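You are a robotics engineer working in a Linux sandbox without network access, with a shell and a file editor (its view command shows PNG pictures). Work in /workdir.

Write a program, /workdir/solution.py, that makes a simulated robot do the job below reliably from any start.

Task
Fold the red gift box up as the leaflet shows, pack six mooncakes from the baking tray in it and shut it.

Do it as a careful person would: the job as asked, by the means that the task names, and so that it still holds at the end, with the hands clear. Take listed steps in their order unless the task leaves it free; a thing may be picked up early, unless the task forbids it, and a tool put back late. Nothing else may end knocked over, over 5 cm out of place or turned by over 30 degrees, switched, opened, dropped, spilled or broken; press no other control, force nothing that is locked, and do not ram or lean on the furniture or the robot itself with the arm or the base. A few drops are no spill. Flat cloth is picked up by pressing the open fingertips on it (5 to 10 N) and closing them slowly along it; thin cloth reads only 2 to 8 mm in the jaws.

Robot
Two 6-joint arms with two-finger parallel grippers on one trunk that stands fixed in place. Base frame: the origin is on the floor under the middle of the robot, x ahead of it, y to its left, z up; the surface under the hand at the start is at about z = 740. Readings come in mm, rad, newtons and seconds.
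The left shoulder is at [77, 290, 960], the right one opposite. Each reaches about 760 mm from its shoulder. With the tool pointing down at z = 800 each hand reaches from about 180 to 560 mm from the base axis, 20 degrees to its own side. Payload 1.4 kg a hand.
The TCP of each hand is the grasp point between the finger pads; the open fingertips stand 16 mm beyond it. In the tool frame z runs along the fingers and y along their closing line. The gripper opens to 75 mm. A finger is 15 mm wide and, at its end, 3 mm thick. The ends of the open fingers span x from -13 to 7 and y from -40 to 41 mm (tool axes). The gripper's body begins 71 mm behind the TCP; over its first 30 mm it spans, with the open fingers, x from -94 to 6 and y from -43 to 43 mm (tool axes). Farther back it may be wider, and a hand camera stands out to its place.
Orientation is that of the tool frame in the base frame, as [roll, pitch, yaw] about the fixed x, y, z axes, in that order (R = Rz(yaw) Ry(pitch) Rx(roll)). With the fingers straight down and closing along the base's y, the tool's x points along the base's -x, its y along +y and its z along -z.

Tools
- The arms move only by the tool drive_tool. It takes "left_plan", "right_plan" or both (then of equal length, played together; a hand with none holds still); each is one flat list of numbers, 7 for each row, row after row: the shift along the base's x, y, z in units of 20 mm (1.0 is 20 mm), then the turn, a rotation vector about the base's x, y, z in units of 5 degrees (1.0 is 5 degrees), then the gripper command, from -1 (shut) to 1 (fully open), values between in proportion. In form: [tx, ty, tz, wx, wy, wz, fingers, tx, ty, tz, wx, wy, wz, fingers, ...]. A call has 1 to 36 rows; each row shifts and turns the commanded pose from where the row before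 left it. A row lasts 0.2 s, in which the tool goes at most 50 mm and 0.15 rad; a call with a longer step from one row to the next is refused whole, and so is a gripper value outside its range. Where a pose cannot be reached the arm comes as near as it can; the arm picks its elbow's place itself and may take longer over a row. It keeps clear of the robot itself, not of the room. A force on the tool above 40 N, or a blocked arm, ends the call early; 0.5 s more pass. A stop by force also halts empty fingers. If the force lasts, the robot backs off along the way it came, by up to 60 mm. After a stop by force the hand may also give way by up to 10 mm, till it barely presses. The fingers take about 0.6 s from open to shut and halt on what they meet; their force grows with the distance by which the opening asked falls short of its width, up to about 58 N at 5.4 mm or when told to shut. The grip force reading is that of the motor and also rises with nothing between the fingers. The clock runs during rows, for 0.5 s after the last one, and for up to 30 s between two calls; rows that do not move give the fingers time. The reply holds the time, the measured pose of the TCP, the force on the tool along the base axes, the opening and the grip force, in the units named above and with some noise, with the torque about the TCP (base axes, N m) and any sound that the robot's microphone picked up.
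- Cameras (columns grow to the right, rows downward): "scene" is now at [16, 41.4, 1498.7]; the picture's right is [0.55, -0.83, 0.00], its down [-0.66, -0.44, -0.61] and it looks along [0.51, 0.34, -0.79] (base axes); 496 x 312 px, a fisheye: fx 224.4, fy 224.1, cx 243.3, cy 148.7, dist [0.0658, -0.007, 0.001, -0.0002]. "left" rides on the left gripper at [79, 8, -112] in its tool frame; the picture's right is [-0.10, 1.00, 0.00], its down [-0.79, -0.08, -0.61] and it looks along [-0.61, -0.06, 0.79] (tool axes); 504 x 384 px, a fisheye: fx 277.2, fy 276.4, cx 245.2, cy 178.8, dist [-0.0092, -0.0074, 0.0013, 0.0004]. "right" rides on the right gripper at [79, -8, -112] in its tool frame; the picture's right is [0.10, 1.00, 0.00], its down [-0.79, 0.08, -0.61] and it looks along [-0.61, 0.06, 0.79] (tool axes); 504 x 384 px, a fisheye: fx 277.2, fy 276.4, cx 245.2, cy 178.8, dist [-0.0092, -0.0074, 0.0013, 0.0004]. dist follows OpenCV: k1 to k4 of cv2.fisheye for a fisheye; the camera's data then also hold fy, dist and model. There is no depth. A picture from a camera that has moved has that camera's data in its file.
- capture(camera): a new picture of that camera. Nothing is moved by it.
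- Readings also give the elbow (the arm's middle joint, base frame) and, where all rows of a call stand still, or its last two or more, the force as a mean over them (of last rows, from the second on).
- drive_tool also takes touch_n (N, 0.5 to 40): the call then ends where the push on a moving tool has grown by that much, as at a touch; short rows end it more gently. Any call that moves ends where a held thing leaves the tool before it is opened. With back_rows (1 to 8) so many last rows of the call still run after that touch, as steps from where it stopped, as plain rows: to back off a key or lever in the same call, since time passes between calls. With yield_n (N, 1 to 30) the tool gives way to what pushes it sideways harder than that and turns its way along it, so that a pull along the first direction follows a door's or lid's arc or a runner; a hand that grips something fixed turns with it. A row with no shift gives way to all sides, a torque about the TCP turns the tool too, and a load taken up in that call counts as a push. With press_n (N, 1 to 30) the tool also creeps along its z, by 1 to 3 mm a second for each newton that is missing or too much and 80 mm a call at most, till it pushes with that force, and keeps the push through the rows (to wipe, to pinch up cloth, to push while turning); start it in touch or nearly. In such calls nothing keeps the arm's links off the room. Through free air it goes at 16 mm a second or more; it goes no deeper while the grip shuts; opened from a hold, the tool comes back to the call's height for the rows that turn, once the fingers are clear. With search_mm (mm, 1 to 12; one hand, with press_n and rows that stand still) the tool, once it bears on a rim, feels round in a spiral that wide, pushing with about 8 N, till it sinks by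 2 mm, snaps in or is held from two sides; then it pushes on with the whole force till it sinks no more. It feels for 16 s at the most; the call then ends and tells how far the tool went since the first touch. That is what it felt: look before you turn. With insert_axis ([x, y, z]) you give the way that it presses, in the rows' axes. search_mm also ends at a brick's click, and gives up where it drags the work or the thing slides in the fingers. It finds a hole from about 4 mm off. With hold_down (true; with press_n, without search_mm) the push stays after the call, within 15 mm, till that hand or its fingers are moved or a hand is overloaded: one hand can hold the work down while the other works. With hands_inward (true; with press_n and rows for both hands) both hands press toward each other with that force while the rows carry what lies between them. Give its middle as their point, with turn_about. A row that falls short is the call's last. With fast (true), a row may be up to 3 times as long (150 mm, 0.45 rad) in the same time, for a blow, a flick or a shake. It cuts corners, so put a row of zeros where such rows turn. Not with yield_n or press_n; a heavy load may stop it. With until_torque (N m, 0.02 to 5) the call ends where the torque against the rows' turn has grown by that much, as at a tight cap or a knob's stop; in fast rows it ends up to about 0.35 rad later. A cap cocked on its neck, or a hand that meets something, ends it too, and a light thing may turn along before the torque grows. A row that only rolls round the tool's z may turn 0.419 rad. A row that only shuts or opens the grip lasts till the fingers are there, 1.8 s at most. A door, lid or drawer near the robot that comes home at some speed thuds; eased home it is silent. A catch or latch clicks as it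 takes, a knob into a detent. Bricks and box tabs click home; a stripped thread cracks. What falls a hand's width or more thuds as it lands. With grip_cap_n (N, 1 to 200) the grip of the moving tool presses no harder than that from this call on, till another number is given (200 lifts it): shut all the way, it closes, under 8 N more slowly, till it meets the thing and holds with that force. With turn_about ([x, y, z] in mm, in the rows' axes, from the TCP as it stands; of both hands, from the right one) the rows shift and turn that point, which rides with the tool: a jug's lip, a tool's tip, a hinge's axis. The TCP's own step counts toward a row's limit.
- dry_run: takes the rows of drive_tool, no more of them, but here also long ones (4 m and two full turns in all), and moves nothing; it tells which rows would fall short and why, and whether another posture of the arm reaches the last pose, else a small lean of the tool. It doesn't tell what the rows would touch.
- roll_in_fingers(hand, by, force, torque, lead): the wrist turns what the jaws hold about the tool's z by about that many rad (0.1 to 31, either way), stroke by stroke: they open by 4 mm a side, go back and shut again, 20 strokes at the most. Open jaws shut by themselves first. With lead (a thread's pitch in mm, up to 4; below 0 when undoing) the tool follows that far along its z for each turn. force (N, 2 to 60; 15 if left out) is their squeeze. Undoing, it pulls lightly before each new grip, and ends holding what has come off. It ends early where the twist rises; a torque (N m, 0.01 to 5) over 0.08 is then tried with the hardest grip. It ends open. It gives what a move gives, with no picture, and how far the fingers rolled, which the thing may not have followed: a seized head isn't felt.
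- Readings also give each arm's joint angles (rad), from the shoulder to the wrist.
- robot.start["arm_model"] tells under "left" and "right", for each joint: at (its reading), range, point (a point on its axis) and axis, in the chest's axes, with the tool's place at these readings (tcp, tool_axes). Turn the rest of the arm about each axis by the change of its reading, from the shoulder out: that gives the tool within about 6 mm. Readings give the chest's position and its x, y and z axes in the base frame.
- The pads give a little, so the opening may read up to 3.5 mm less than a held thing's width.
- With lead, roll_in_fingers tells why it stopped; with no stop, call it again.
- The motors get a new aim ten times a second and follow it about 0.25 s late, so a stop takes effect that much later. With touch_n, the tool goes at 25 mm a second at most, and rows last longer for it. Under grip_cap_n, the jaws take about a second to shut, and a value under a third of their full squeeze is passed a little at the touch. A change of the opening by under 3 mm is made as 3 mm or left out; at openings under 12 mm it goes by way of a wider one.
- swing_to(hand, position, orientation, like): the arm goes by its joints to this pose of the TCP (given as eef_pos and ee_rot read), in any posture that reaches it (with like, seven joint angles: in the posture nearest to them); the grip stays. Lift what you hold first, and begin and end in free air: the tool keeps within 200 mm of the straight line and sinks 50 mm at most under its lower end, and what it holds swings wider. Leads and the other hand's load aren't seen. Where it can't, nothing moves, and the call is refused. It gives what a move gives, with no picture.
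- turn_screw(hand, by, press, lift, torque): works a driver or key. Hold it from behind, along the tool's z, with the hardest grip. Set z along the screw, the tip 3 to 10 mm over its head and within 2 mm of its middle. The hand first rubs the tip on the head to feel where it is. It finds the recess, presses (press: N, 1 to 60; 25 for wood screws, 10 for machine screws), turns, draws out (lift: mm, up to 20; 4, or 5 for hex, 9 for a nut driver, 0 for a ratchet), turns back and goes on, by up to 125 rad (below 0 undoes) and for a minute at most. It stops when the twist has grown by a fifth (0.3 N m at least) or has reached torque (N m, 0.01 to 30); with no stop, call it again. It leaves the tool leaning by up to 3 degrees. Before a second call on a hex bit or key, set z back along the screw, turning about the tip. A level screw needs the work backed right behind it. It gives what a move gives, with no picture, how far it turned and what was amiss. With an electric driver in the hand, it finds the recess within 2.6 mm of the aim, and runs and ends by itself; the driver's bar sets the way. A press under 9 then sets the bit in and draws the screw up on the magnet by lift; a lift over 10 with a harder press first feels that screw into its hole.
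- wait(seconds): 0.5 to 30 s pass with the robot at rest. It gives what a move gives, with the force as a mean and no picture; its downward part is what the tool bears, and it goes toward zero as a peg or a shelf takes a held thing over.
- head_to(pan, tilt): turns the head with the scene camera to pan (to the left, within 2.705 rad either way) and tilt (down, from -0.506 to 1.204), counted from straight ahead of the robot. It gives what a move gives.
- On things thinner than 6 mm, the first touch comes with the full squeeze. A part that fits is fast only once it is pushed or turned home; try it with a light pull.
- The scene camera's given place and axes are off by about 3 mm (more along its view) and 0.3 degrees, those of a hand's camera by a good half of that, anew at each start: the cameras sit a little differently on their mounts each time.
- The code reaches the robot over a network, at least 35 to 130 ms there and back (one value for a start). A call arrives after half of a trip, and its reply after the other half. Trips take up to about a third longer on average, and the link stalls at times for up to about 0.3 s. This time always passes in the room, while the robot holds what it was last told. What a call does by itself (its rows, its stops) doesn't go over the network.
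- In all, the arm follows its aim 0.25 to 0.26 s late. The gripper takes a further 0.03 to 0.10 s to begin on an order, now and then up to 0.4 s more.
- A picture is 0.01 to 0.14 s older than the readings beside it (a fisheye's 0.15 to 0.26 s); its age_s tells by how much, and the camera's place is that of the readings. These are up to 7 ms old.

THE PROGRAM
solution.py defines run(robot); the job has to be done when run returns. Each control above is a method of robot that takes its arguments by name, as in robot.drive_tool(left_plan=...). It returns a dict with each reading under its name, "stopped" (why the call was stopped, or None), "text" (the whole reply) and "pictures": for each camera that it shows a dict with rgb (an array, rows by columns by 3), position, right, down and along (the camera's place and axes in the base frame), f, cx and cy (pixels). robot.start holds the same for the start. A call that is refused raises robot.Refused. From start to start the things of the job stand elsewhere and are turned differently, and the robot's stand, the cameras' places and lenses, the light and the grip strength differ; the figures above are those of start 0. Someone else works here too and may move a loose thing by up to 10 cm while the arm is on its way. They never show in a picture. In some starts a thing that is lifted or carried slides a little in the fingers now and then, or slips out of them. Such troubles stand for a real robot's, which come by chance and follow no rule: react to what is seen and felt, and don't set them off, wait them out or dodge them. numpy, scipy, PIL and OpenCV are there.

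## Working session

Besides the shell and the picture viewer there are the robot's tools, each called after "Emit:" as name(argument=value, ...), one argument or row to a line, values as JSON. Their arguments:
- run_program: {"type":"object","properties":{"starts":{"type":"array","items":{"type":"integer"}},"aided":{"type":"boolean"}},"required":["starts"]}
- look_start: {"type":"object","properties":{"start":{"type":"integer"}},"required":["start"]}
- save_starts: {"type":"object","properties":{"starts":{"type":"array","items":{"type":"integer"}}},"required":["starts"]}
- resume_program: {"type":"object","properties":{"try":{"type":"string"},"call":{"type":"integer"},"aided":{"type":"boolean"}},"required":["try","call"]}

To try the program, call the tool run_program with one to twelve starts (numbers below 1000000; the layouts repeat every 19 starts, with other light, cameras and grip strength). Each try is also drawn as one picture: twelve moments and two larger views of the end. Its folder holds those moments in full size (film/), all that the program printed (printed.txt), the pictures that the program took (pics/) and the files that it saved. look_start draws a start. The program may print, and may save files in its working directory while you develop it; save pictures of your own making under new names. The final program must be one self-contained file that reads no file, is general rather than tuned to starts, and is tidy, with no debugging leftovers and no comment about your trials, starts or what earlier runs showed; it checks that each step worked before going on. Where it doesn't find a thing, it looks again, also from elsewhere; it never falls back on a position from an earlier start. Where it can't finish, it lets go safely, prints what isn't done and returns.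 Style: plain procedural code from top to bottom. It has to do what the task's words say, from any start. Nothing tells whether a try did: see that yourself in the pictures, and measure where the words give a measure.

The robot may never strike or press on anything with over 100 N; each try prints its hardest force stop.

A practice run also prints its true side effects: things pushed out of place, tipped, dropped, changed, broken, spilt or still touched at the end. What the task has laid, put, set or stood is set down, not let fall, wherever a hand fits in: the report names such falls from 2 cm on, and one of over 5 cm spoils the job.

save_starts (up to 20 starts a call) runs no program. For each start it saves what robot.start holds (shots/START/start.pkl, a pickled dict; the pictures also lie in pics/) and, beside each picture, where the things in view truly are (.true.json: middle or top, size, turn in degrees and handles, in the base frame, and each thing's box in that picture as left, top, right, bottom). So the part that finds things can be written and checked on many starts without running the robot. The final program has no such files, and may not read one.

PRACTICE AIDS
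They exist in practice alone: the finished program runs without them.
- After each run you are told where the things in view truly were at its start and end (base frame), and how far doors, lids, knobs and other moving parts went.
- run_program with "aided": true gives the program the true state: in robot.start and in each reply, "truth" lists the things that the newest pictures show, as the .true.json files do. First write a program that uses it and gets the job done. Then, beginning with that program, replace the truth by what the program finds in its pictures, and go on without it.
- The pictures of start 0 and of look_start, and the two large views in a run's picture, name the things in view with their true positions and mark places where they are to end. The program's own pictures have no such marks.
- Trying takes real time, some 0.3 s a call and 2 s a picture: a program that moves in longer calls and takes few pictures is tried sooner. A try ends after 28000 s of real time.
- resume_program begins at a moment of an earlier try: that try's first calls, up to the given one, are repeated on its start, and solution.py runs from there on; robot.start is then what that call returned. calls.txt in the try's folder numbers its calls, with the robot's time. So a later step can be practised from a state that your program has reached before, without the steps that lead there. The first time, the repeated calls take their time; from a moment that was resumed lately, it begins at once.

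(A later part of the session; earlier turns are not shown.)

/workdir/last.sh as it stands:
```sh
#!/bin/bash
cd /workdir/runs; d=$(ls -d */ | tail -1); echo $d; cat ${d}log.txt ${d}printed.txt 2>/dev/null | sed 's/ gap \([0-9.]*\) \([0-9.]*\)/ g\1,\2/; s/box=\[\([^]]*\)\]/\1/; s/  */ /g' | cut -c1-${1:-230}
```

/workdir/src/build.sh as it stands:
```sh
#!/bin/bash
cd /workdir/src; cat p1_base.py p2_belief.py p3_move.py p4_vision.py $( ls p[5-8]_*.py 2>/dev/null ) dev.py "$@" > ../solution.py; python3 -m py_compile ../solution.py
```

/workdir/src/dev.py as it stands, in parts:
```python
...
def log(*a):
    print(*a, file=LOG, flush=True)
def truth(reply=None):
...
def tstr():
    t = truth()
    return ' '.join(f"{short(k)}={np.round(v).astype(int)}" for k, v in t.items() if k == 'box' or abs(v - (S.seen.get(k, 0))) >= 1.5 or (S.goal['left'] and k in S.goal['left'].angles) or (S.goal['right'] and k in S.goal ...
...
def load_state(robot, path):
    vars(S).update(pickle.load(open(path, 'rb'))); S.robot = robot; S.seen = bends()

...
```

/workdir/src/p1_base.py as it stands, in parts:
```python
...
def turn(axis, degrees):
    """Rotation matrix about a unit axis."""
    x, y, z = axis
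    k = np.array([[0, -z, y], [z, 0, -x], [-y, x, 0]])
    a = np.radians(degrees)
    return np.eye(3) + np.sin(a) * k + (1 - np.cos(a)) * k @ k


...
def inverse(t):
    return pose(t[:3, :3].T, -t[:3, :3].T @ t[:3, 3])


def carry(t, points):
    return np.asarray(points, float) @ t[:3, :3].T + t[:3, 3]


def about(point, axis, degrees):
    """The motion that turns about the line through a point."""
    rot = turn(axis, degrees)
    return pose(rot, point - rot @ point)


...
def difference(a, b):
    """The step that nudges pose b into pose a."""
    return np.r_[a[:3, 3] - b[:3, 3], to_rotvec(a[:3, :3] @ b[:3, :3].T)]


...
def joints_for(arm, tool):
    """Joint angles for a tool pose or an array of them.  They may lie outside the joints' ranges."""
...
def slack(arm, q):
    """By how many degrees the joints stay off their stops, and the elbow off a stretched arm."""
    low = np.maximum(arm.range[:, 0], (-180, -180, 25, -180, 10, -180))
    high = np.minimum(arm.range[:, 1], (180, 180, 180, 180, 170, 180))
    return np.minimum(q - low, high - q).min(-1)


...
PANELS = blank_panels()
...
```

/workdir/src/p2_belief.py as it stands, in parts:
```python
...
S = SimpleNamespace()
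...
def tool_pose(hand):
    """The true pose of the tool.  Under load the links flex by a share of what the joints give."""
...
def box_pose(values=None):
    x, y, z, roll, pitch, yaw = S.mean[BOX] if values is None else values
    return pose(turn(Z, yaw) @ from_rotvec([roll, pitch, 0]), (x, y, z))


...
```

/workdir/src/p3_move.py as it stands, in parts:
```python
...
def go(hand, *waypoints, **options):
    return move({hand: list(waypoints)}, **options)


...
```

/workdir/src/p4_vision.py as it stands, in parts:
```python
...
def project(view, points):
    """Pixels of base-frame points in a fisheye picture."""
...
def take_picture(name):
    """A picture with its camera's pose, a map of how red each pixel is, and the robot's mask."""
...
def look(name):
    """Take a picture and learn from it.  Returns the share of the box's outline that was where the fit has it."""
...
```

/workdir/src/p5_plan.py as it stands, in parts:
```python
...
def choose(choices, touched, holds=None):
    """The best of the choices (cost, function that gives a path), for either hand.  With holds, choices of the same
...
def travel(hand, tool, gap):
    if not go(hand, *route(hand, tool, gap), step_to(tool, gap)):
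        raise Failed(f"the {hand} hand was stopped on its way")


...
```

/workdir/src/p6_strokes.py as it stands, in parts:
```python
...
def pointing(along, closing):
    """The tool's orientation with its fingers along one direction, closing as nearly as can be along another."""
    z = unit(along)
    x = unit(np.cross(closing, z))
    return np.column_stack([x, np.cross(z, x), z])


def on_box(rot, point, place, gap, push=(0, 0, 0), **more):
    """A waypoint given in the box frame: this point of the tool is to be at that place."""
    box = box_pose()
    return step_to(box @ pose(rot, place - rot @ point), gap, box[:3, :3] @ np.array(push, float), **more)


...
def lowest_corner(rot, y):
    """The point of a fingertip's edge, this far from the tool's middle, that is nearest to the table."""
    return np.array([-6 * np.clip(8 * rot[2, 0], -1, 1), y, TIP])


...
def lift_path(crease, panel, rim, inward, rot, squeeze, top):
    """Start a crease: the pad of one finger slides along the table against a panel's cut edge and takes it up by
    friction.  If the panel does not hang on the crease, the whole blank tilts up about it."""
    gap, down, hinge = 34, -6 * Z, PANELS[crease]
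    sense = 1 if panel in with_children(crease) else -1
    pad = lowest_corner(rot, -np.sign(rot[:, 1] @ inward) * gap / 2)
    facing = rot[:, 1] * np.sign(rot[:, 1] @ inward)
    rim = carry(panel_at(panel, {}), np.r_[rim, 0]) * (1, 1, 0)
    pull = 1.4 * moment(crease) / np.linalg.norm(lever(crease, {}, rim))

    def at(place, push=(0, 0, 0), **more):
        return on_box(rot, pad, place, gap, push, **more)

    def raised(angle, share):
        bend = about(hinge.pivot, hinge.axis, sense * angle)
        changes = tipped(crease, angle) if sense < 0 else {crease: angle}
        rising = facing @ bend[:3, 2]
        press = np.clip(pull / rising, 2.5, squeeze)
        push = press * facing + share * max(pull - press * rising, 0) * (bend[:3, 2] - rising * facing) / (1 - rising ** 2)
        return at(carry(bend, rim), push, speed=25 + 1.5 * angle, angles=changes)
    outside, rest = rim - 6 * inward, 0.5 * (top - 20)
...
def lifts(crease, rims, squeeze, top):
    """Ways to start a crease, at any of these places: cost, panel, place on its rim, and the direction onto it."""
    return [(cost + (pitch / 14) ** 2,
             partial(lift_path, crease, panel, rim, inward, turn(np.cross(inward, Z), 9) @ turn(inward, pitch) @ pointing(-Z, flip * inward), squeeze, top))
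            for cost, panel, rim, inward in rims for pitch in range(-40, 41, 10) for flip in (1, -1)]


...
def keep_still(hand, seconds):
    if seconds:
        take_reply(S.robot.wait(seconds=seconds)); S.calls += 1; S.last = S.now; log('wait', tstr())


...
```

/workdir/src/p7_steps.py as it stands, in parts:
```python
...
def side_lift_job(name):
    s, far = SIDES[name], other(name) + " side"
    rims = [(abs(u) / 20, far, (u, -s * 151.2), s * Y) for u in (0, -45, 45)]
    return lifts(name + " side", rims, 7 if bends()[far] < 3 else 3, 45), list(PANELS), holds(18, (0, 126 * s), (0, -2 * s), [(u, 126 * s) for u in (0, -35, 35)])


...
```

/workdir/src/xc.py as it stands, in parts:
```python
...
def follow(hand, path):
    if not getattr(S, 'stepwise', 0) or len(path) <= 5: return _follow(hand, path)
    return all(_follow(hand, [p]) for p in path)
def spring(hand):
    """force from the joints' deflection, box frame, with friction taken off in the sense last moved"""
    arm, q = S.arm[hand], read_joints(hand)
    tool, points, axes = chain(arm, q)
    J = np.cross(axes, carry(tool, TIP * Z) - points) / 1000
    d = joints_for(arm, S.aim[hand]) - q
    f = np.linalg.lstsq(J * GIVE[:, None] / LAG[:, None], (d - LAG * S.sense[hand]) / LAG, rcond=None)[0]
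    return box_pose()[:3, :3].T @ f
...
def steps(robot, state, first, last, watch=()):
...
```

```bash
cd /workdir/src; cat p4_vision.py
```

```text
# ---------------------------------------------------------------- seeing

def project(view, points):
    """Pixels of base-frame points in a fisheye picture."""
    q = (np.asarray(points, float) - view.pose[:3, 3]) @ view.pose[:3, :3]
    r = np.hypot(q[..., 0], q[..., 1]) + 1e-9
    a = np.arctan2(r, q[..., 2])
    d = a * np.polyval([*view.dist[::-1], 1], np.minimum(a, 1.6) ** 2) / r
    return view.centre + view.focal * q[..., :2] * d[..., None]


def rays(view, pixels):
    p = (np.asarray(pixels, float) - view.centre) / view.focal
    d = np.linalg.norm(p, axis=-1) + 1e-9
    a = d
    for _ in range(8):
        a = d / np.polyval([*view.dist[::-1], 1], a ** 2)
    return np.concatenate([p * (np.sin(a) / d)[..., None], np.cos(a)[..., None]], -1) @ view.pose[:3, :3].T


def on_level(view, pixels, z):
    r = rays(view, pixels)
    return view.pose[:3, 3] + r * ((z - view.pose[2, 3]) / np.minimum(r[..., 2], -1e-3))[..., None]


def camera_pose(view, mean):
    """Where the camera truly stood, under these values of the belief."""
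    if view.name == "scene":
        return view.given @ nudged(np.eye(4), mean[HEAD])
    hidden = mean[ARMS[view.name]]
    tool = true_tool(S.arm[view.name], view.q, view.read, view.sense, hidden)
    return tool @ inverse(view.read) @ view.given @ nudged(np.eye(4), hidden[SEAT])


def fill_hull(mask, view, corners):
    """Mark in a mask what a convex body covers."""
    t = np.linspace(0, 1, 5)[:, None, None, None]
    points = (corners[:, None] * t + corners[None] * (1 - t)).reshape(-1, 3)
    points = points[unit(points - view.pose[:3, 3]) @ view.pose[:3, 2] > 0.1]
    if len(points) > 3:
        cv2.fillConvexPoly(mask, cv2.convexHull(project(view, points).round().astype(np.int32)), 1)


def robot_mask(view):
    """The pixels that the robot itself may cover, and the lens's black corners."""
    mask = np.zeros(view.rgb.shape[:2], np.uint8)
    cube = np.array([(x, y, z) for x in (-1, 1) for y in (-1, 1) for z in (-1, 1)])
    for hand in HANDS:
        tool, parts = tool_pose(hand), gripper_parts(S.now[hand + "_finger_gap"])
        for part in parts[:-1] if hand == view.name else parts:
            fill_hull(mask, view, carry(tool, part))
        if hand != view.name:
            links = arm_spheres(hand, tool[None], 0)[0, len(HAND_RADII):]
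            for a, b in zip(links, links[1:]):
                fill_hull(mask, view, np.vstack([a + 34 * cube, b + 34 * cube]))
    if view.name == "scene":
        for y in range(-350, 400, 100):
            fill_hull(mask, view, cube * (90, 50, 14) + (89, y, 848))
    black = (cv2.blur(view.rgb.max(2), (3, 3)) < 10).astype(np.uint8)
    return cv2.dilate(mask | black, np.ones((5, 5) if view.name == "scene" else (9, 9), np.uint8)) > 0


def take_picture(name):
    """A picture with its camera's pose, a map of how red each pixel is, and the robot's mask."""
    reply = S.robot.capture(camera=name)
    shot = reply["pictures"][name]
    axes = Rotation.from_matrix(np.transpose([shot["right"], shot["down"], shot["along"]])).as_matrix()
    view = SimpleNamespace(name=name, rgb=np.asarray(shot["rgb"]), given=pose(axes, shot["position"]), dist=shot["dist"],
                           focal=np.array([shot["f"], shot["fy"]]), centre=np.array([shot["cx"], shot["cy"]]))
    if name != "scene":
        view.q, view.read, view.sense = read_joints(name), read_pose(name), S.sense[name].copy()
    view.pose = camera_pose(view, S.mean)
    view.smooth = gaussian_filter(view.rgb.astype(np.float32), (0.6, 0.6, 0))
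    view.hidden = robot_mask(view)
    r, g, b = np.moveaxis(view.smooth, 2, 0)
    view.red = (r - g > 0.38 * r) & (r - g > 12) & (g - b < 0.5 * (r - g))
    trace("picture", reply, view)
    return view


def edge_samples():
    """Points along the cut edges of the blank and its slots: panel, place and outward direction."""
    samples = []
    for index, panel in enumerate(PANELS.values()):
        outline = panel.outline
        for a, b in zip(outline, np.roll(outline, -1, 0)):
            length, along = np.linalg.norm(b - a), unit(b - a)
            for s in np.linspace(3, length - 3, int(length / 5)) if length > 8 else ():
                samples.append((index, *(a + s * along), -along[1], along[0]))
    samples = np.array(samples)
    return samples[:, 0].astype(int), samples[:, 1:3], samples[:, 3:5]


EDGE_PANEL, EDGE_PLACE, EDGE_OUT = edge_samples()


def placed_panels(box, angles):
    """The pose of each panel in the base frame, as one array."""
    return box_pose(box) @ np.array(list(panel_poses(dict(zip(CREASES, angles))).values()))


def box_silhouette(view, panels):
    """The box as it would look: for each pixel (at twice the resolution) whether card covers it."""
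    mask = np.zeros(np.multiply(view.rgb.shape[:2], 2), np.uint8)
    t = np.linspace(0, 1, 8, endpoint=False)[None, :, None]
    for place, panel in zip(panels, PANELS.values()):
        rim = (panel.outline[:, None] * (1 - t) + np.roll(panel.outline, -1, 0)[:, None] * t).reshape(-1, 2)
        for z in (0, CARD / 2, CARD):
            pixels = project(view, carry(place, np.c_[rim, np.full(len(rim), z)]))
            cv2.fillPoly(mask, [np.round(32 * pixels + 8).astype(np.int32)], 1, shift=4)
    return mask


def at_pixels(image, pixels, order=0, outside=0):
    return map_coordinates(image, [pixels[..., 1], pixels[..., 0]], order=order, cval=outside)


def outline_points(view, panels):
    """The edge samples that lie on the box's outline in this view: panel, place in it, pixel, outward normal."""
    places = panels[EDGE_PANEL]

    def pixel(flat, z):
        local = np.c_[flat, np.broadcast_to(z, len(flat))]
        return project(view, np.einsum("nij,nj->ni", places[:, :3, :3], local) + places[:, :3, 3])
    middle = pixel(EDGE_PLACE, CARD / 2)
    along = pixel(EDGE_PLACE + EDGE_OUT[:, ::-1] * (1, -1), CARD / 2) - middle
    normal = unit(along[:, ::-1] * (1, -1))
    normal *= np.sign(((pixel(EDGE_PLACE + EDGE_OUT, CARD / 2) - middle) * normal).sum(1))[:, None]
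    z = np.where(((pixel(EDGE_PLACE, CARD) - middle) * normal).sum(1) > 0, CARD, 0)
    pixels = pixel(EDGE_PLACE, z)
    card = box_silhouette(view, panels)
    good = np.linalg.norm(along, axis=1) > 0.08
    for s, covered in ((-1.5, 1), (1.5, 0), (3.5, 0)):
        good &= (at_pixels(card, 2 * (pixels + s * normal) + 0.5, outside=2) == covered)
        good &= at_pixels(view.hidden.view(np.uint8), pixels + s * normal, outside=1) == 0
    return EDGE_PANEL[good], np.c_[EDGE_PLACE, z][good], pixels[good], normal[good]


def find_edges(view, pixels, normals, reach):
    """Along each normal, the nearest place within reach where red card ends: offset, and whether found."""
    s = np.arange(-np.ceil(reach.max()) - 3, np.ceil(reach.max()) + 3.1, 0.5)
    line = pixels[:, None] + s[None, :, None] * normals[:, None]
    r, g, b = (at_pixels(view.smooth[..., i], line, 1, np.nan) for i in range(3))
    red, hidden = r - g, at_pixels(view.hidden.view(np.uint8), line, outside=1) > 0
    share = red / (r + 8)
    ends = (share[:, :-10] > 0.36) & (g - b < 0.5 * red)[:, :-10] & (red[:, 10:] < 0.45 * red[:, :-10]) & (share[:, 10:] < 0.27)
    ends &= ~hidden[:, 10:] & ~hidden[:, :-10] & (np.abs(s[5:-5]) <= reach[:, None])
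    score = np.where(ends, np.nan_to_num(red[:, 4:-6] - red[:, 6:-4]) / (1 + (s[5:-5] / reach[:, None]) ** 2), 0)
    best = score.argmax(1)
    window = red[np.arange(len(best))[:, None], best[:, None] + np.arange(11)]
    inside = (window - window[:, -1:]) / (window[:, :1] - window[:, -1:] + 1e-6)
    offset = s[best] - 0.25 + 0.5 * np.clip(inside, -0.2, 1.2).sum(1)
    return np.nan_to_num(offset), (score.max(1) > 0) & np.isfinite(offset)


def fit_box(view):
    """Fit camera pose, box pose and creases to the box's outline in a picture, starting from the belief."""
    view.pose = start = camera_pose(view, S.mean)
    link = np.zeros((26, 110))
    link[6:, :20] = np.eye(20)
    for i in np.arange(110)[HEAD if view.name == "scene" else ARMS[view.name]]:
        link[:6, i] = difference(camera_pose(view, S.mean + 0.1 * np.eye(110)[i]), start) / 0.1
    prior = link @ S.cov @ link.T + 1e-6 * np.eye(26)
    firm, spread, y = np.linalg.inv(prior), prior, np.zeros(26)

    def place(y):
        view.pose = nudged(start, y[:6])
        return placed_panels(S.mean[BOX] + y[6:12], S.mean[BENDS] + y[12:])
    for shrink in (1, 0.7, 0.5, 0.35, 0.2, 0.1, 0, 0):
        panel, local, pixels, normals = outline_points(view, place(y))
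        if len(panel) < 12:
            view.pose = start
            return None
        jac = np.empty((len(panel), 26))
        for i in range(26):
            places = place(y + 0.05 * np.eye(26)[i])[panel]
            moved = project(view, np.einsum("nij,nj->ni", places[:, :3, :3], local) + places[:, :3, 3])
            jac[:, i] = ((moved - pixels) * normals).sum(1) / 0.05
        doubt = np.sqrt(np.einsum("ni,ij,nj->n", jac, spread + shrink ** 2 * prior, jac))
        reach = np.clip(2.5 * doubt, 2.5, 40)
        offset, found = find_edges(view, pixels, normals, reach)
        step = np.zeros(26)
        for scale in (1, 0.5, 0.25, 0.15):
            weight = found / (1 + ((offset - jac @ step) / np.maximum(scale * reach, 0.5)) ** 2) ** 2
            information = (jac.T * weight) @ jac
            spread = np.linalg.inv(firm + information)
            step = spread @ (jac.T @ (weight * offset) - firm @ y)
        y = y + step
    place(y)
    agree = found & (np.abs(offset - jac @ step) < 1.2)
    return SimpleNamespace(y=y, gain=S.cov @ link.T @ firm, shrink=prior - spread, agree=agree, panel=panel,
                           pixels=pixels, surprise=y @ firm @ y)


def accept(fit):
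    S.mean = S.mean + fit.gain @ fit.y
    S.cov = S.cov - fit.gain @ fit.shrink @ fit.gain.T
    S.cov = (S.cov + S.cov.T) / 2


def finger_rims(gap):
    """Points on the outline of both fingers as their own camera sees it (tool frame), and the way along it."""
    rims = []
    for s in (1, -1):
        corners = np.array([(6, 22, -50), (6, 7, -13), (6, 1.7, TIP), (6, 0, TIP), (-6, 0, TIP), (-28, 0, -13)])
        corners = (corners + (0, gap / 2, 0)) * (1, s, 1)
        for i, count in ((0, 6), (1, 12), (4, 12)):
            a, b = corners[i], corners[i + 1]
            rims += [(a + t * (b - a), s * unit(b - a)) for t in np.linspace(0.15, 0.85, count)]
    return np.array(rims)[:, 0], np.array(rims)[:, 1]


def fit_fingers(view):
    """Learn how the camera sits on its hand from the fingers' outline against the red card."""
    index = np.arange(110)[ARMS[view.name]][SEAT]
    points, along = finger_rims(S.now[view.name + "_finger_gap"])
    prior, y, mount = S.cov[np.ix_(index, index)], np.zeros(6), inverse(view.read) @ view.given

    def pixels(y, points):
        lens = SimpleNamespace(**{**vars(view), "pose": mount @ nudged(np.eye(4), S.mean[index] + y)})
        return project(lens, points)
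    bare = SimpleNamespace(smooth=view.smooth, hidden=np.zeros_like(view.hidden))
    for reach in (9, 5, 2.5):
        here = pixels(y, points)
        inward = unit((pixels(y, points + along) - here)[:, ::-1] * (1, -1))
        offset, found = find_edges(bare, here, inward, np.full(len(here), reach))
        jac = np.transpose([((pixels(y + 0.05 * e, points) - here) * inward).sum(1) / 0.05 for e in np.eye(6)])
        weight = found / (1 + (2 * offset / reach) ** 2) ** 2
        spread = np.linalg.inv(np.linalg.inv(prior) + (jac.T * weight) @ jac)
        y = y + spread @ (jac.T @ (weight * offset) - np.linalg.solve(prior, y))
    trace("fingers", offset, found)
    if found.sum() > 15:
        accept(SimpleNamespace(y=y, gain=S.cov[:, index] @ np.linalg.inv(prior), shrink=prior - spread))


def search_box(view):
    """Find the box anywhere on the table, with its creases as believed, by the red area it covers."""
    small = view.red[::2, ::2].astype(np.float32) - 0.5
    small[view.hidden[::2, ::2]] = 0
    points = []
    for place, panel in zip(panel_poses(bends()).values(), PANELS.values()):
        low, high = panel.outline.min(0), panel.outline.max(0)
        grid = np.mgrid[low[0] + 4:high[0]:16, low[1] + 4:high[1]:16].reshape(2, -1).T
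        grid = grid[[cv2.pointPolygonTest(panel.outline.astype(np.float32), tuple(p), False) > 0 for p in grid]]
        points.append(carry(place, np.c_[grid, np.zeros(len(grid))]))
    points = np.vstack(points)
    best = (-np.inf, None)
    places = np.mgrid[150:640:12, -150:480:12].reshape(2, -1).T
    for yaw in range(-60, 110, 5):
        cloud = points @ turn(Z, yaw).T + TABLE * Z
        score = at_pixels(small, project(view, cloud[None] + np.c_[places, 0 * places[:, 0]][:, None]) / 2).sum(1)
        best = max(best, (score.max(), (*places[score.argmax()], yaw)))
    for index, value, spread in zip((0, 1, 5), best[1], (10, 10, 4)):
        forget(index, value, spread)
    return best[0] / len(points)


def look(name):
    """Take a picture and learn from it.  Returns the share of the box's outline that was where the fit has it."""
    view = take_picture(name)
    if name != "scene" and S.now[name + "_finger_gap"] > 70:
        fit_fingers(view)
    fit = fit_box(view)
    trace("fit", fit, view)
    if fit is None:
        return 0.0
    if fit.agree.mean() > 0.5:
        accept(fit)
    return fit.agree.mean()
```

View /workdir/runs/050_start2/film.png

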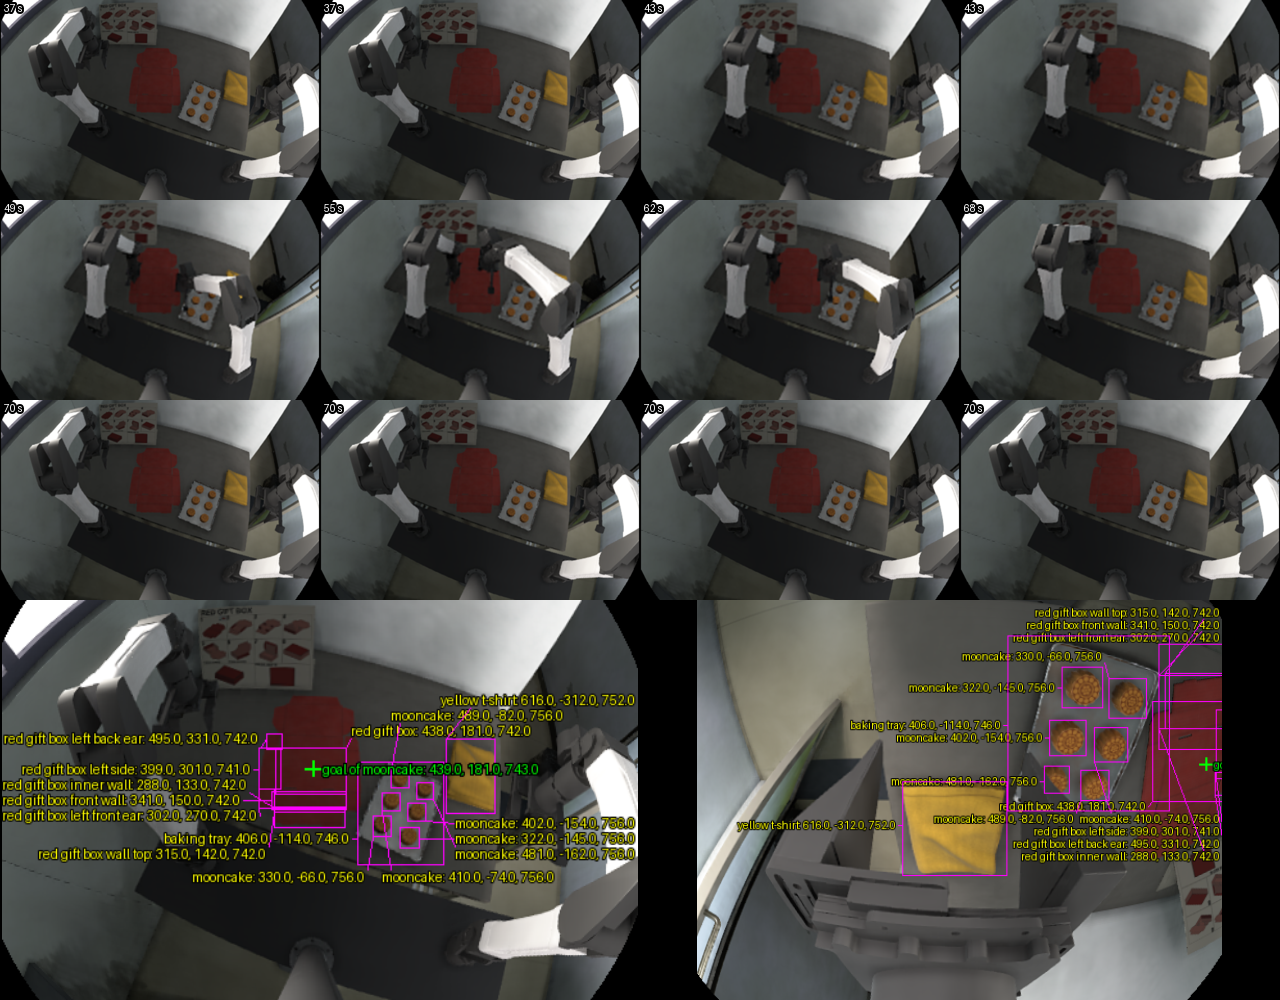

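```bash
cd /workdir/src; cat > x11.py <<'EOF'
def mini(hand, u, pitch, tilt, N, down, speed, flip=1, top=11):
    inward = Y; rim = np.array([u, -151.2, 0]); hinge = PANELS['left side']; gap = 34
    rot = turn(np.cross(inward, Z), tilt) @ turn(inward, pitch) @ pointing(-Z, flip * inward)
    pad = lowest_corner(rot, -np.sign(rot[:, 1] @ inward) * gap / 2)
    at = lambda place, push=(0, 0, 0), **m: on_box(rot, pad, place, gap, push, **m)
    out = rim - 6 * inward
    q = joints_for(S.arm[hand], at(out).tool)
    if slack(S.arm[hand], q) < 3: log('unreachable', u, pitch, tilt); return
    def raised(a, **m):
        b = about(hinge.pivot, hinge.axis, -a)
        return at(carry(b, rim), N * b[:3, 1] + min(a / 10, 1) * 1.1 * b[:3, 2], **m)
    go(hand, at(out + 45 * Z), at(out + 9 * Z, speed=100), at(out - Z, speed=25), at(out, -down * Z, speed=40))
    go(hand, at(rim, -down * Z + 3 * inward, speed=25), at(rim, -down * Z + (N + 1) * inward, speed=40))
    f0 = spring(hand); p0 = carry(inverse(box_pose()) @ tool_pose(hand), pad)
    go(hand, raised(0, speed=speed), raised(3, speed=speed), raised(top, speed=speed))
    t1 = truth().get('box', [0] * 5); f1 = spring(hand); p1 = carry(inverse(box_pose()) @ tool_pose(hand), pad)
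    keep_still(hand, 2); t2 = truth().get('box', [0] * 5)
    log('MINI', dict(u=u, pitch=pitch, tilt=tilt, N=N, down=down, v=speed), 'p0', p0, 'f0', f0, 'p1', p1, 'f1', f1, 'tilt', t1[4], t2[4], 'box', t2[:2])
    go(hand, raised(3, speed=80), at(out + 8 * Z - 4 * inward, speed=60), at(out + 45 * Z - 4 * inward))
@guarded
def run(robot):
    load_state(robot, '/workdir/runs/035_start2/state_cal.pkl')
    cost, hand, stroke, hold = choose(*(lambda c, t, h: (c, ('table', *t), h))(*side_lift_job('left')))
    travel('left', hold()[0].tool, 0); look('left'); follow('left', hold())
    travel(hand, stroke()[0].tool, 34); look(hand)
    flip = 1
    rot0 = stroke.args[4]; log(rot0)
    for f in (1, -1):
        for p in (30, -30):
            if np.allclose(rot0, turn(np.cross(Y, Z), 9) @ turn(Y, p) @ pointing(-Z, f * Y)): flip, sg = f, np.sign(p)
    for args in [(-45, 30, 9, 7, 6, 40), (-45, 30, 9, 7, 6, 100), (-45, 30, 20, 7, 6, 40), (-45, 30, 0, 7, 6, 40), (-45, 30, 9, 10, 12, 40), (-45, 30, 30, 7, 10, 40), (-45, 20, 20, 7, 10, 40), (-45, 30, 20, 4, 10, 40), (-45, 20, 35, 7, 10, 40), (-45, 30, 9, 7, 6, 40)]:
        mini(hand, args[0], sg * args[1], *args[2:], flip=flip)
        look(hand)
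EOF
./build.sh xc.py x11.py
```

```text
(no output)
```

Emit:
resume_program(
  try="035_start2",
  call=18,
  aided=true,
)

```text
start 2: the program ran to its end; ended at 162 s after 65 calls; force stops 0; side effects: giftbox left side is still touched; picture: runs/051_start2/film.png
truly, at the start (base frame, mm): red gift box middle [438.0, 181.0, 741.0], turned -72.0 degrees; mooncake middle [402.0, -154.0, 756.0], turned 135.0 degrees; red gift box inside top [439.0, 182.0, 743.0], turned -72.0 degrees; mooncake middle [322.0, -145.0, 756.0], turned 101.0 degrees; mooncake middle [410.0, -74.0, 756.0], turned 118.0 degrees; mooncake middle [330.0, -66.0, 756.0], turned 84.0 degrees; mooncake middle [489.0, -82.0, 756.0], turned 152.0 degrees; mooncake middle [481.0, -162.0, 756.0], turned 169.0 degrees; baking tray middle [406.0, -114.0, 746.0], turned -96.0 degrees; red gift box inner wall middle [289.0, 133.0, 741.0], turned to -0.0 degrees (shut 90.0, open 0.0); red gift box wall top middle [315.0, 142.0, 741.0], turned to -0.0 degrees (shut 90.0, open 0.0); red gift box front wall middle [341.0, 150.0, 741.0], turned to -0.0 degrees (shut 90.0, open 0.0); red gift box right front ear middle [379.0, 30.0, 741.0], turned to -0.0 degrees (shut 90.0, open 0.0); red gift box left front ear middle [302.0, 270.0, 741.0], turned to -0.0 degrees (shut 90.0, open 0.0); red gift box right side middle [476.0, 61.0, 741.0], turned to 0.0 degrees (shut 90.0, open 0.0); yellow t-shirt middle [616.0, -312.0, 752.0], its own corners (two of the hem, then the upper outer ends) [[491.0, -241.0, 742.0], [504.0, -238.0, 752.0], [592.0, -322.0, 756.0], [597.0, -338.0, 745.0]], the middle of its top edge [518.0, -383.0, 749.0], 25% lying open
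truly, at the end (base frame, mm): red gift box middle [434.0, 182.0, 742.0], turned -74.0 degrees; mooncake middle [402.0, -154.0, 756.0], turned 135.0 degrees; red gift box inside top [435.0, 183.0, 743.0], turned -74.0 degrees; mooncake middle [322.0, -145.0, 756.0], turned 101.0 degrees; mooncake middle [410.0, -74.0, 756.0], turned 118.0 degrees; mooncake middle [330.0, -66.0, 756.0], turned 84.0 degrees; mooncake middle [489.0, -82.0, 756.0], turned 152.0 degrees; mooncake middle [481.0, -162.0, 756.0], turned 169.0 degrees; red gift box left side middle [398.0, 304.0, 741.0], turned to -0.0 degrees (shut 90.0, open 0.0); red gift box right side middle [469.0, 61.0, 742.0], turned to 1.1 degrees (shut 90.0, open 0.0); red gift box right front ear middle [371.0, 33.0, 742.0], turned to -0.0 degrees (shut 90.0, open 0.0); red gift box left back ear middle [495.0, 332.0, 742.0], turned to 0.2 degrees (shut 90.0, open 0.0); red gift box left front ear middle [300.0, 275.0, 742.0], turned to 0.2 degrees (shut 90.0, open 0.0); baking tray middle [406.0, -114.0, 746.0], turned -96.0 degrees; red gift box right back ear middle [566.0, 90.0, 742.0], turned to -0.1 degrees (shut 90.0, open 0.0); red gift box back wall middle [531.0, 211.0, 742.0], turned to 0.0 degrees (shut 90.0, open 0.0)
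truly, parts that move: red gift box inner wall turns from 90 (shut) to 0 (open) degrees: -0 at the start, -0 to -0 on the way, -0 at the end; red gift box wall top turns from 90 (shut) to 0 (open) degrees: -0 at the start, -0 to -0 on the way, -0 at the end; red gift box front wall turns from 90 (shut) to 0 (open) degrees: -0 at the start, -0 to 1.3 on the way, 1.3 at the end; red gift box right front ear turns from 90 (shut) to 0 (open) degrees: -0 at the start, -0.1 to 0.1 on the way, -0 at the end; red gift box left front ear turns from 90 (shut) to 0 (open) degrees: -0 at the start, -0 to 0.2 on the way, 0.2 at the end; red gift box right side turns from 90 (shut) to 0 (open) degrees: 0 at the start, 0 to 3.1 on the way, 1.1 at the end; red gift box left side turns from 90 (shut) to 0 (open) degrees: 0 at the start, 0 to 9.6 on the way, -0 at the end; red gift box left back ear turns from 90 (shut) to 0 (open) degrees: 0 at the start, 0 to 0.2 on the way, 0.2 at the end
```

```bash
cd /workdir; ./last.sh 330 | grep -E "MINI|unreach|Error|Failed|line" | sed "s/'//g"
```

```text
MINI {u: -45, pitch: np.int64(-30), tilt: 9, N: 7, down: 6, v: 40} p0 [ -49.4 -147.8 0.6] f0 [ 1.1 7.4 -7.1] p1 [ -50.2 -145.4 41.7] f1 [-0.4 6.4 1.4] tilt 9 9 box (437.0, 182.0)
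MINI {u: -45, pitch: np.int64(-30), tilt: 9, N: 7, down: 6, v: 100} p0 [ -49. -147.4 0.7] f0 [ 1.2 7.7 -7.2] p1 [ -49.9 -144.5 42.8] f1 [0.2 6.7 0.6] tilt 10 10 box (437.0, 183.0)
MINI {u: -45, pitch: np.int64(-30), tilt: 20, N: 7, down: 6, v: 40} p0 [ -49.6 -147.1 1.1] f0 [ 1.8 7.9 -8.2] p1 [ -49.9 -144.4 41.2] f1 [-1. 6. 2.2] tilt 9 9 box (436.0, 183.0)
MINI {u: -45, pitch: np.int64(-30), tilt: 0, N: 7, down: 6, v: 40} p0 [ -47.5 -147.1 2.2] f0 [ 0.8 7.3 -6.2] p1 [-42.3 -95.2 53.7] f1 [-0.6 -0.3 1.4] tilt 0 0 box (436.0, 182.0)
MINI {u: -45, pitch: np.int64(-30), tilt: 9, N: 10, down: 12, v: 40} p0 [ -48.4 -151.9 1.1] f0 [ 1.3 11. -13.8] p1 [ -51.1 -144.8 41. ] f1 [-0.1 8.9 0.7] tilt 9 9 box (435.0, 183.0)
MINI {u: -45, pitch: np.int64(-30), tilt: 30, N: 7, down: 10, v: 40} p0 [ -48.1 -153.7 2.3] f0 [ 3.3 10.3 -14.2] p1 [ -50.6 -144.1 43. ] f1 [ 1.3 7. -1.7] tilt 9 9 box (435.0, 183.0)
MINI {u: -45, pitch: np.int64(-20), tilt: 20, N: 7, down: 10, v: 40} p0 [ -46.9 -155. 1.2] f0 [ 1.6 9.7 -13.3] p1 [ -49.2 -144.5 42. ] f1 [ 0.8 6.5 -0.4] tilt 9 10 box (434.0, 183.0)
MINI {u: -45, pitch: np.int64(-30), tilt: 20, N: 4, down: 10, v: 40} p0 [ -46.7 -156.4 1.1] f0 [ 3.2 7.5 -15.8] p1 [ -45.1 -121.2 55.6] f1 [0.4 0.2 0. ] tilt 0 0 box (435.0, 182.0)
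MINI {u: -45, pitch: np.int64(-20), tilt: 35, N: 7, down: 10, v: 40} p0 [ -47.3 -153.9 1.9] f0 [ 2.1 9.9 -12.9] p1 [ -47.9 -145. 44.2] f1 [-0.4 6.2 1. ] tilt 9 10 box (434.0, 184.0)
MINI {u: -45, pitch: np.int64(-30), tilt: 9, N: 7, down: 6, v: 40} p0 [ -51.5 -145.7 0.4] f0 [ 1.7 7.5 -7.6] p1 [ -52. -143.4 40.7] f1 [0. 6.2 1.2] tilt 9 9 box (433.0, 184.0)
```

```bash
cd /workdir/src; python3 - <<'EOF'
import re
s=open('p6_strokes.py').read()
old=s[s.index("        rising = facing @ bend[:3, 2]\n"):s.index("        return at(carry(bend, rim), push, speed=25 + 1.5 * angle")]
s=s.replace(old,"        push = squeeze * bend[:3, :3] @ inward + share * pull * bend[:3, 2]\n")
s=s.replace("    facing = rot[:, 1] * np.sign(rot[:, 1] @ inward)\n","")
s=s.replace("speed=25 + 1.5 * angle","speed=40 + 1.5 * angle")
s=s.replace("turn(np.cross(inward, Z), 9)","turn(np.cross(inward, Z), 15)")
open('p6_strokes.py','w').write(s)
EOF
cat > x9.py <<'EOF'
@guarded
def run(robot):
    steps(robot, '035_start2/state_cal', 'll', 'rl', ['ll'])
EOF
./build.sh xc.py x9.py
```

```text
(no output)
```

Emit:
resume_program(
  try="035_start2",
  call=18,
  aided=true,
)

```text
start 2: the program ran to its end; ended at 79 s after 31 calls; force stops 0; side effects: none; picture: runs/052_start2/film.png
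truly, at the start (base frame, mm): red gift box middle [438.0, 181.0, 741.0], turned -72.0 degrees; mooncake middle [402.0, -154.0, 756.0], turned 135.0 degrees; red gift box inside top [439.0, 182.0, 743.0], turned -72.0 degrees; mooncake middle [322.0, -145.0, 756.0], turned 101.0 degrees; mooncake middle [410.0, -74.0, 756.0], turned 118.0 degrees; mooncake middle [330.0, -66.0, 756.0], turned 84.0 degrees; mooncake middle [489.0, -82.0, 756.0], turned 152.0 degrees; mooncake middle [481.0, -162.0, 756.0], turned 169.0 degrees; baking tray middle [406.0, -114.0, 746.0], turned -96.0 degrees; red gift box inner wall middle [289.0, 133.0, 741.0], turned to -0.0 degrees (shut 90.0, open 0.0); red gift box wall top middle [315.0, 142.0, 741.0], turned to -0.0 degrees (shut 90.0, open 0.0); red gift box front wall middle [341.0, 150.0, 741.0], turned to -0.0 degrees (shut 90.0, open 0.0); red gift box right front ear middle [379.0, 30.0, 741.0], turned to -0.0 degrees (shut 90.0, open 0.0); red gift box left front ear middle [302.0, 270.0, 741.0], turned to -0.0 degrees (shut 90.0, open 0.0); red gift box right side middle [476.0, 61.0, 741.0], turned to 0.0 degrees (shut 90.0, open 0.0); yellow t-shirt middle [616.0, -312.0, 752.0], its own corners (two of the hem, then the upper outer ends) [[491.0, -241.0, 742.0], [504.0, -238.0, 752.0], [592.0, -322.0, 756.0], [597.0, -338.0, 745.0]], the middle of its top edge [518.0, -383.0, 749.0], 25% lying open
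truly, at the end (base frame, mm): red gift box middle [438.0, 181.0, 742.0], turned -72.0 degrees; mooncake middle [402.0, -154.0, 756.0], turned 135.0 degrees; red gift box inside top [439.0, 181.0, 743.0], turned -72.0 degrees; mooncake middle [322.0, -145.0, 756.0], turned 101.0 degrees; mooncake middle [410.0, -74.0, 756.0], turned 118.0 degrees; mooncake middle [330.0, -66.0, 756.0], turned 84.0 degrees; mooncake middle [489.0, -82.0, 756.0], turned 152.0 degrees; mooncake middle [481.0, -162.0, 756.0], turned 169.0 degrees; red gift box left front ear middle [302.0, 270.0, 743.0], turned to 0.1 degrees (shut 90.0, open 0.0); red gift box left side middle [400.0, 301.0, 743.0], turned to 3.6 degrees (shut 90.0, open 0.0); red gift box left back ear middle [496.0, 331.0, 743.0], turned to 0.1 degrees (shut 90.0, open 0.0); baking tray middle [406.0, -114.0, 746.0], turned -96.0 degrees; red gift box front wall middle [341.0, 150.0, 742.0], turned to 0.0 degrees (shut 90.0, open 0.0); red gift box wall top middle [315.0, 141.0, 742.0], turned to -0.1 degrees (shut 90.0, open 0.0); red gift box inner wall middle [288.0, 133.0, 742.0], turned to -0.0 degrees (shut 90.0, open 0.0); red gift box left lid wing middle [594.0, 351.0, 742.0], turned to 1.2 degrees (shut 90.0, open 0.0)
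truly, parts that move: red gift box inner wall turns from 90 (shut) to 0 (open) degrees: -0 at the start, -0 to -0 on the way, -0 at the end; red gift box wall top turns from 90 (shut) to 0 (open) degrees: -0 at the start, -0.1 to -0 on the way, -0.1 at the end; red gift box front wall turns from 90 (shut) to 0 (open) degrees: -0 at the start, -0 to 1.4 on the way, 0 at the end; red gift box right front ear turns from 90 (shut) to 0 (open) degrees: -0 at the start, -0.4 to 0.1 on the way, 0.1 at the end; red gift box left front ear turns from 90 (shut) to 0 (open) degrees: -0 at the start, -0 to 0.1 on the way, 0.1 at the end; red gift box right side turns from 90 (shut) to 0 (open) degrees: 0 at the start, 0 to 4 on the way, 0.5 at the end; red gift box left side turns from 90 (shut) to 0 (open) degrees: 0 at the start, 0 to 13.4 on the way, 3.6 at the end; red gift box left back ear turns from 90 (shut) to 0 (open) degrees: 0 at the start, 0 to 0.1 on the way, 0.1 at the end
```

```bash
cd /workdir; ./last.sh 170 | grep -v look
```

```text
052_start2/
===== ll
PLAN 4 lift r (-45, -151.2) z[ 0.3 0.2 -0.9]x[-0.9 0.1 -0.3] hold ((0, 126),) z[ 0. 0. -1.]x[-1. 0. 0.]
#19 t=39 l tip [ -1.1 127. 100.9] e [-1.1 1. 0.9] [] F [-2.5 0.9 0.1] g0.0,45.9 | 438 181 741 18 0 
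#21 t=43 l tip [ -0.6 125.9 2.8] e [-0.6 -0.1 -0.2] [] F [-0.8 2.6 20.2] g0.0,46.2 | 438 181 741 18 0 
#22 t=46 r tip [ -38.9 -141.2 78.9] e [0.5 0.1 2.6] [] F [-3.1 -1.9 1. ] g34.0,0.0 | 438 181 741 18 0 
#25 t=48 r tip [ -40. -141.9 78. ] e [-0.6 -0.6 1.6] [] F [-0.7 0. 0.9] g34.0,0.2 | 438 181 741 18 0 
#26 t=49 r tip [ -39.4 -142.2 16.4] e [-0. -0.9 1.1] [] F [-2.6 -0.2 1.7] g34.0,0.0 | 438 181 741 18 0 
#27 t=50 r tip [ -40. -140.3 7.3] e [-0.6 1. 2. ] [] F [-0.8 -0.1 1.2] g34.0,0.0 | 438 181 741 18 0 
#28 t=52 r tip [ -39.8 -141.8 5.9] e [-0.5 -0.5 -0.5] [] F [-2.7 -1. 5.9] g33.8,0.1 | 438 181 742 18 0 
#29 t=53 r tip [ -40.7 -139.3 7.4] e [-1.6 -4.1 1.1] [] F [-3.4 -4.7 7.7] g34.0,0.2 | 438 181 741 18 0 
#30 t=54 r tip [ -40.9 -133.5 7.4] e [-1.8 1.7 1. ] [] F [-4.2 -9.3 8.8] g34.4,3.0 | 438 181 742 18 0 
#31 t=55 r tip [ -41.5 -134.1 7.1] e [-2.4 1.1 0.7] [0] F [-4.5 -8.2 0.4] g34.4,3.0 | 438 181 742 18 0 ls=0 
#32 t=56 r tip [ -41.1 -134.1 11.8] e [-2. 0.9 -7.8] [3] F [-0.4 -6.2 -1.7] g34.4,2.8 | 438 181 743 18 1 ls=1 
#33 t=57 r tip [ -40.9 -132.8 35.9] e [-1.8 0.2 -5.7] [8] F [-0.2 -6.5 -1.5] g34.4,3.3 | 437 182 753 18 6 ls=6 rs=2 back=2 
#34 t=58 r tip [ -41.3 -126.6 69.6] e [-2.2 -0.8 -6.5] [16] F [-0. -7.1 -1.6] g34.4,4.1 | 437 184 765 18 14 ls=13 rs=4 back=4 
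#35 t=60 r tip [-51. -87.9 112.7] e [-11.9 22.4 -4.6] [26] F [-1.8 -1.3 -1.5] g34.0,0.1 | 438 181 743 18 1 ls=1 
#36 t=61 r tip [-52.5 -49.8 152.6] e [-13.4 38. -2.6] [36] F [-6.1 -3.9 -1.8] g34.0,0.1 | 438 181 743 18 1 ls=1 
#37 t=62 r tip [-53.7 -29.7 172.8] e [-14.6 32.6 -12.7] [45] F [-8. -4.7 -2.7] g34.0,0.0 | 438 181 743 18 1 ls=1 
wait 438 181 743 18 1 ls=1
#39 t=65 r tip [-54.3 -58.5 134.4] e [-15.2 34. -14.2] [34] F [5.2 2.7 0.6] g34.0,0.1 | 438 181 743 18 1 ls=1 
#40 t=66 r tip [-52.3 -77.1 102.5] e [-13.2 38. -4.1] [23] F [6.3 3.1 0. ] g34.0,0.1 | 438 181 743 18 1 ls=1 
#41 t=68 r tip [-47.4 -85.1 70. ] e [-8.3 44.5 8.9] [12] F [3.2 1.7 1.5] g34.0,0.1 | 438 181 743 18 1 ls=1 
#42 t=69 r tip [ -41. -141.1 55.6] e [-1.9 2.4 -5.5] [12] F [ 4.6 1.4 -2.3] g34.0,0.0 | 438 181 743 18 1 ls=1 
#43 t=70 r tip [ -40.3 -145. 117. ] e [-1.2 -1.5 -4.2] [12] F [-0.7 -0.5 -1.4] g34.0,0.1 | 438 181 743 18 1 ls=1 
#44 t=73 l tip [ -0.1 126.1 98.4] e [-0.1 1.3 -1.6] [] F [-0.3 -0.3 -2.4] g0.0,45.9 | 438 181 742 18 0 ls=4 
 cheat left side 12 3.6
#46 t=77 r tip [-286. -440.5 243.8] e [-1.9 0.2 -0.2] [] F [ 1.9 -0.7 0.9] g74.5,0.0 | 438 181 742 18 0 
#47 t=79 l tip [-79.4 260.1 243. ] e [-0.2 -0.1 -1. ] [] F [-0.8 -1.3 -2.7] g75.0,0.0 | 438 181 742 18 0 
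STATE ll after call 48
Traceback (most recent call last):
 File "solution.py", line 1397, in run
 try: f(robot)
 ~^^^^^^^
 File "solution.py", line 1427, in run
 steps(robot, '035_start2/state_cal', 'll', 'rl', ['ll'])
 ~~~~~^^^^^^^^^^^^^^^^^^^^^^^^^^^^^^^^^^^^^^^^^^^^^^^^^^^
 File "solution.py", line 1424, in steps
 if name in ('ll', 'rl', 'fl', 'bl') and t.get({'ll': 'left side', 'rl': 'right side', 'fl': 'front', 'bl': 'back'}[name], 9) < 4: raise Failed('lift')
 ^^^^^^^^^^^^^^^^^^^^
<run_path>.Failed: lift

peek 438 181 742 18 0
```

```bash
cd /workdir/src; cat > x11.py <<'EOF'
def zoom(hand, name, point):
    view = take_picture(hand); p = project(view, point).round().astype(int)
    im = np.pad(view.rgb, ((60, 60), (60, 60), (0, 0)))[p[1] + 20:p[1] + 100, p[0] + 20:p[0] + 100]
    S.zooms = getattr(S, 'zooms', []) + [cv2.resize(np.clip(im[:, :, ::-1] * 2.0, 0, 255).astype(np.uint8), None, fx=4, fy=4, interpolation=cv2.INTER_CUBIC)]
    z = S.zooms + [S.zooms[0] * 0] * (-len(S.zooms) % 4)
    cv2.imwrite('zoom.png', np.vstack([np.hstack(z[i:i + 4]) for i in range(0, len(z), 4)]))
def mini(hand, u, pitch, tilt, N, down, speed, flip=1, tops=(3, 8, 12, 15, 18, 22, 28, 36)):
    inward = Y; rim = np.array([u, -151.2, 0]); hinge = PANELS['left side']; gap = 34
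    rot = turn(np.cross(inward, Z), tilt) @ turn(inward, pitch) @ pointing(-Z, flip * inward)
    pad = lowest_corner(rot, -np.sign(rot[:, 1] @ inward) * gap / 2)
    at = lambda place, push=(0, 0, 0), **m: on_box(rot, pad, place, gap, push, **m)
    out = rim - 6 * inward
    def raised(a, **m):
        b = about(hinge.pivot, hinge.axis, -a)
        return at(carry(b, rim), N * b[:3, 1] + min(a / 10, 1) * 1.1 * b[:3, 2], **m)
    go(hand, at(out + 45 * Z), at(out + 9 * Z, speed=100), at(out - Z, speed=25), at(out, -down * Z, speed=40))
    go(hand, at(rim, -down * Z + 3 * inward, speed=25), at(rim, -down * Z + (N + 1) * inward, speed=40))
    go(hand, raised(0, speed=speed))
    for a in tops:
        go(hand, raised(a, speed=speed))
        log('MINI', a, 'p', carry(inverse(box_pose()) @ tool_pose(hand), pad), 'f', spring(hand), 'rot', difference(tool_pose(hand), S.goal[hand].tool)[3:], tstr())
        zoom(hand, '', carry(tool_pose(hand), pad))
        if a > 5 and truth().get('box', [9] * 5)[4] < 3: break
@guarded
def run(robot):
    load_state(robot, '/workdir/runs/035_start2/state_cal.pkl')
    cost, hand, stroke, hold = choose(*(lambda c, t, h: (c, ('table', *t), h))(*side_lift_job('left')))
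    travel('left', hold()[0].tool, 0); look('left'); follow('left', hold())
    travel(hand, stroke()[0].tool, 34); look(hand)
    mini(hand, -45, -20, 15, 7, 6, 30, flip=1)
EOF
./build.sh xc.py x11.py
```

```text
(no output)
```

Emit:
resume_program(
  try="035_start2",
  call=18,
  aided=true,
)

```text
start 2: the program ran to its end; ended at 63 s after 22 calls; force stops 0; side effects: giftbox left side is still touched; picture: runs/053_start2/film.png
truly, at the start (base frame, mm): red gift box middle [438.0, 181.0, 741.0], turned -72.0 degrees; mooncake middle [402.0, -154.0, 756.0], turned 135.0 degrees; red gift box inside top [439.0, 182.0, 743.0], turned -72.0 degrees; mooncake middle [322.0, -145.0, 756.0], turned 101.0 degrees; mooncake middle [410.0, -74.0, 756.0], turned 118.0 degrees; mooncake middle [330.0, -66.0, 756.0], turned 84.0 degrees; mooncake middle [489.0, -82.0, 756.0], turned 152.0 degrees; mooncake middle [481.0, -162.0, 756.0], turned 169.0 degrees; baking tray middle [406.0, -114.0, 746.0], turned -96.0 degrees; red gift box inner wall middle [289.0, 133.0, 741.0], turned to -0.0 degrees (shut 90.0, open 0.0); red gift box wall top middle [315.0, 142.0, 741.0], turned to -0.0 degrees (shut 90.0, open 0.0); red gift box front wall middle [341.0, 150.0, 741.0], turned to -0.0 degrees (shut 90.0, open 0.0); red gift box right front ear middle [379.0, 30.0, 741.0], turned to -0.0 degrees (shut 90.0, open 0.0); red gift box left front ear middle [302.0, 270.0, 741.0], turned to -0.0 degrees (shut 90.0, open 0.0); red gift box right side middle [476.0, 61.0, 741.0], turned to 0.0 degrees (shut 90.0, open 0.0); yellow t-shirt middle [616.0, -312.0, 752.0], its own corners (two of the hem, then the upper outer ends) [[491.0, -241.0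, 742.0], [504.0, -238.0, 752.0], [592.0, -322.0, 756.0], [597.0, -338.0, 745.0]], the middle of its top edge [518.0, -383.0, 749.0], 25% lying open
truly, at the end (base frame, mm): red gift box middle [437.0, 181.0, 743.0], turned -73.0 degrees; mooncake middle [402.0, -154.0, 756.0], turned 135.0 degrees; red gift box inside top [438.0, 182.0, 745.0], turned -73.0 degrees; mooncake middle [322.0, -145.0, 756.0], turned 101.0 degrees; mooncake middle [410.0, -74.0, 756.0], turned 118.0 degrees; mooncake middle [330.0, -66.0, 756.0], turned 84.0 degrees; mooncake middle [489.0, -82.0, 756.0], turned 152.0 degrees; mooncake middle [481.0, -162.0, 756.0], turned 169.0 degrees; red gift box left side middle [399.0, 302.0, 741.0], turned to 1.1 degrees (shut 90.0, open 0.0); red gift box left back ear middle [496.0, 331.0, 742.0], turned to 0.1 degrees (shut 90.0, open 0.0); red gift box left front ear middle [302.0, 271.0, 742.0], turned to 0.1 degrees (shut 90.0, open 0.0); red gift box right front ear middle [376.0, 31.0, 746.0], turned to -0.5 degrees (shut 90.0, open 0.0); red gift box right side middle [474.0, 61.0, 746.0], turned to 0.3 degrees (shut 90.0, open 0.0); red gift box front wall middle [340.0, 151.0, 743.0], turned to 0.0 degrees (shut 90.0, open 0.0); red gift box back wall middle [533.0, 211.0, 743.0], turned to 0.0 degrees (shut 90.0, open 0.0); red gift box wall top middle [313.0, 143.0, 743.0], turned to -0.1 degrees (shut 90.0, open 0.0)
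truly, parts that move: red gift box inner wall turns from 90 (shut) to 0 (open) degrees: -0 at the start, -0 to -0 on the way, -0 at the end; red gift box wall top turns from 90 (shut) to 0 (open) degrees: -0 at the start, -0.1 to -0 on the way, -0.1 at the end; red gift box front wall turns from 90 (shut) to 0 (open) degrees: -0 at the start, -0 to 1.4 on the way, 0 at the end; red gift box right front ear turns from 90 (shut) to 0 (open) degrees: -0 at the start, -0.5 to -0 on the way, -0.5 at the end; red gift box left front ear turns from 90 (shut) to 0 (open) degrees: -0 at the start, -0 to 0.1 on the way, 0.1 at the end; red gift box right side turns from 90 (shut) to 0 (open) degrees: 0 at the start, 0 to 4.9 on the way, 0.3 at the end; red gift box left side turns from 90 (shut) to 0 (open) degrees: 0 at the start, 0 to 18.4 on the way, 1.1 at the end; red gift box left back ear turns from 90 (shut) to 0 (open) degrees: 0 at the start, 0 to 0.1 on the way, 0.1 at the end
```

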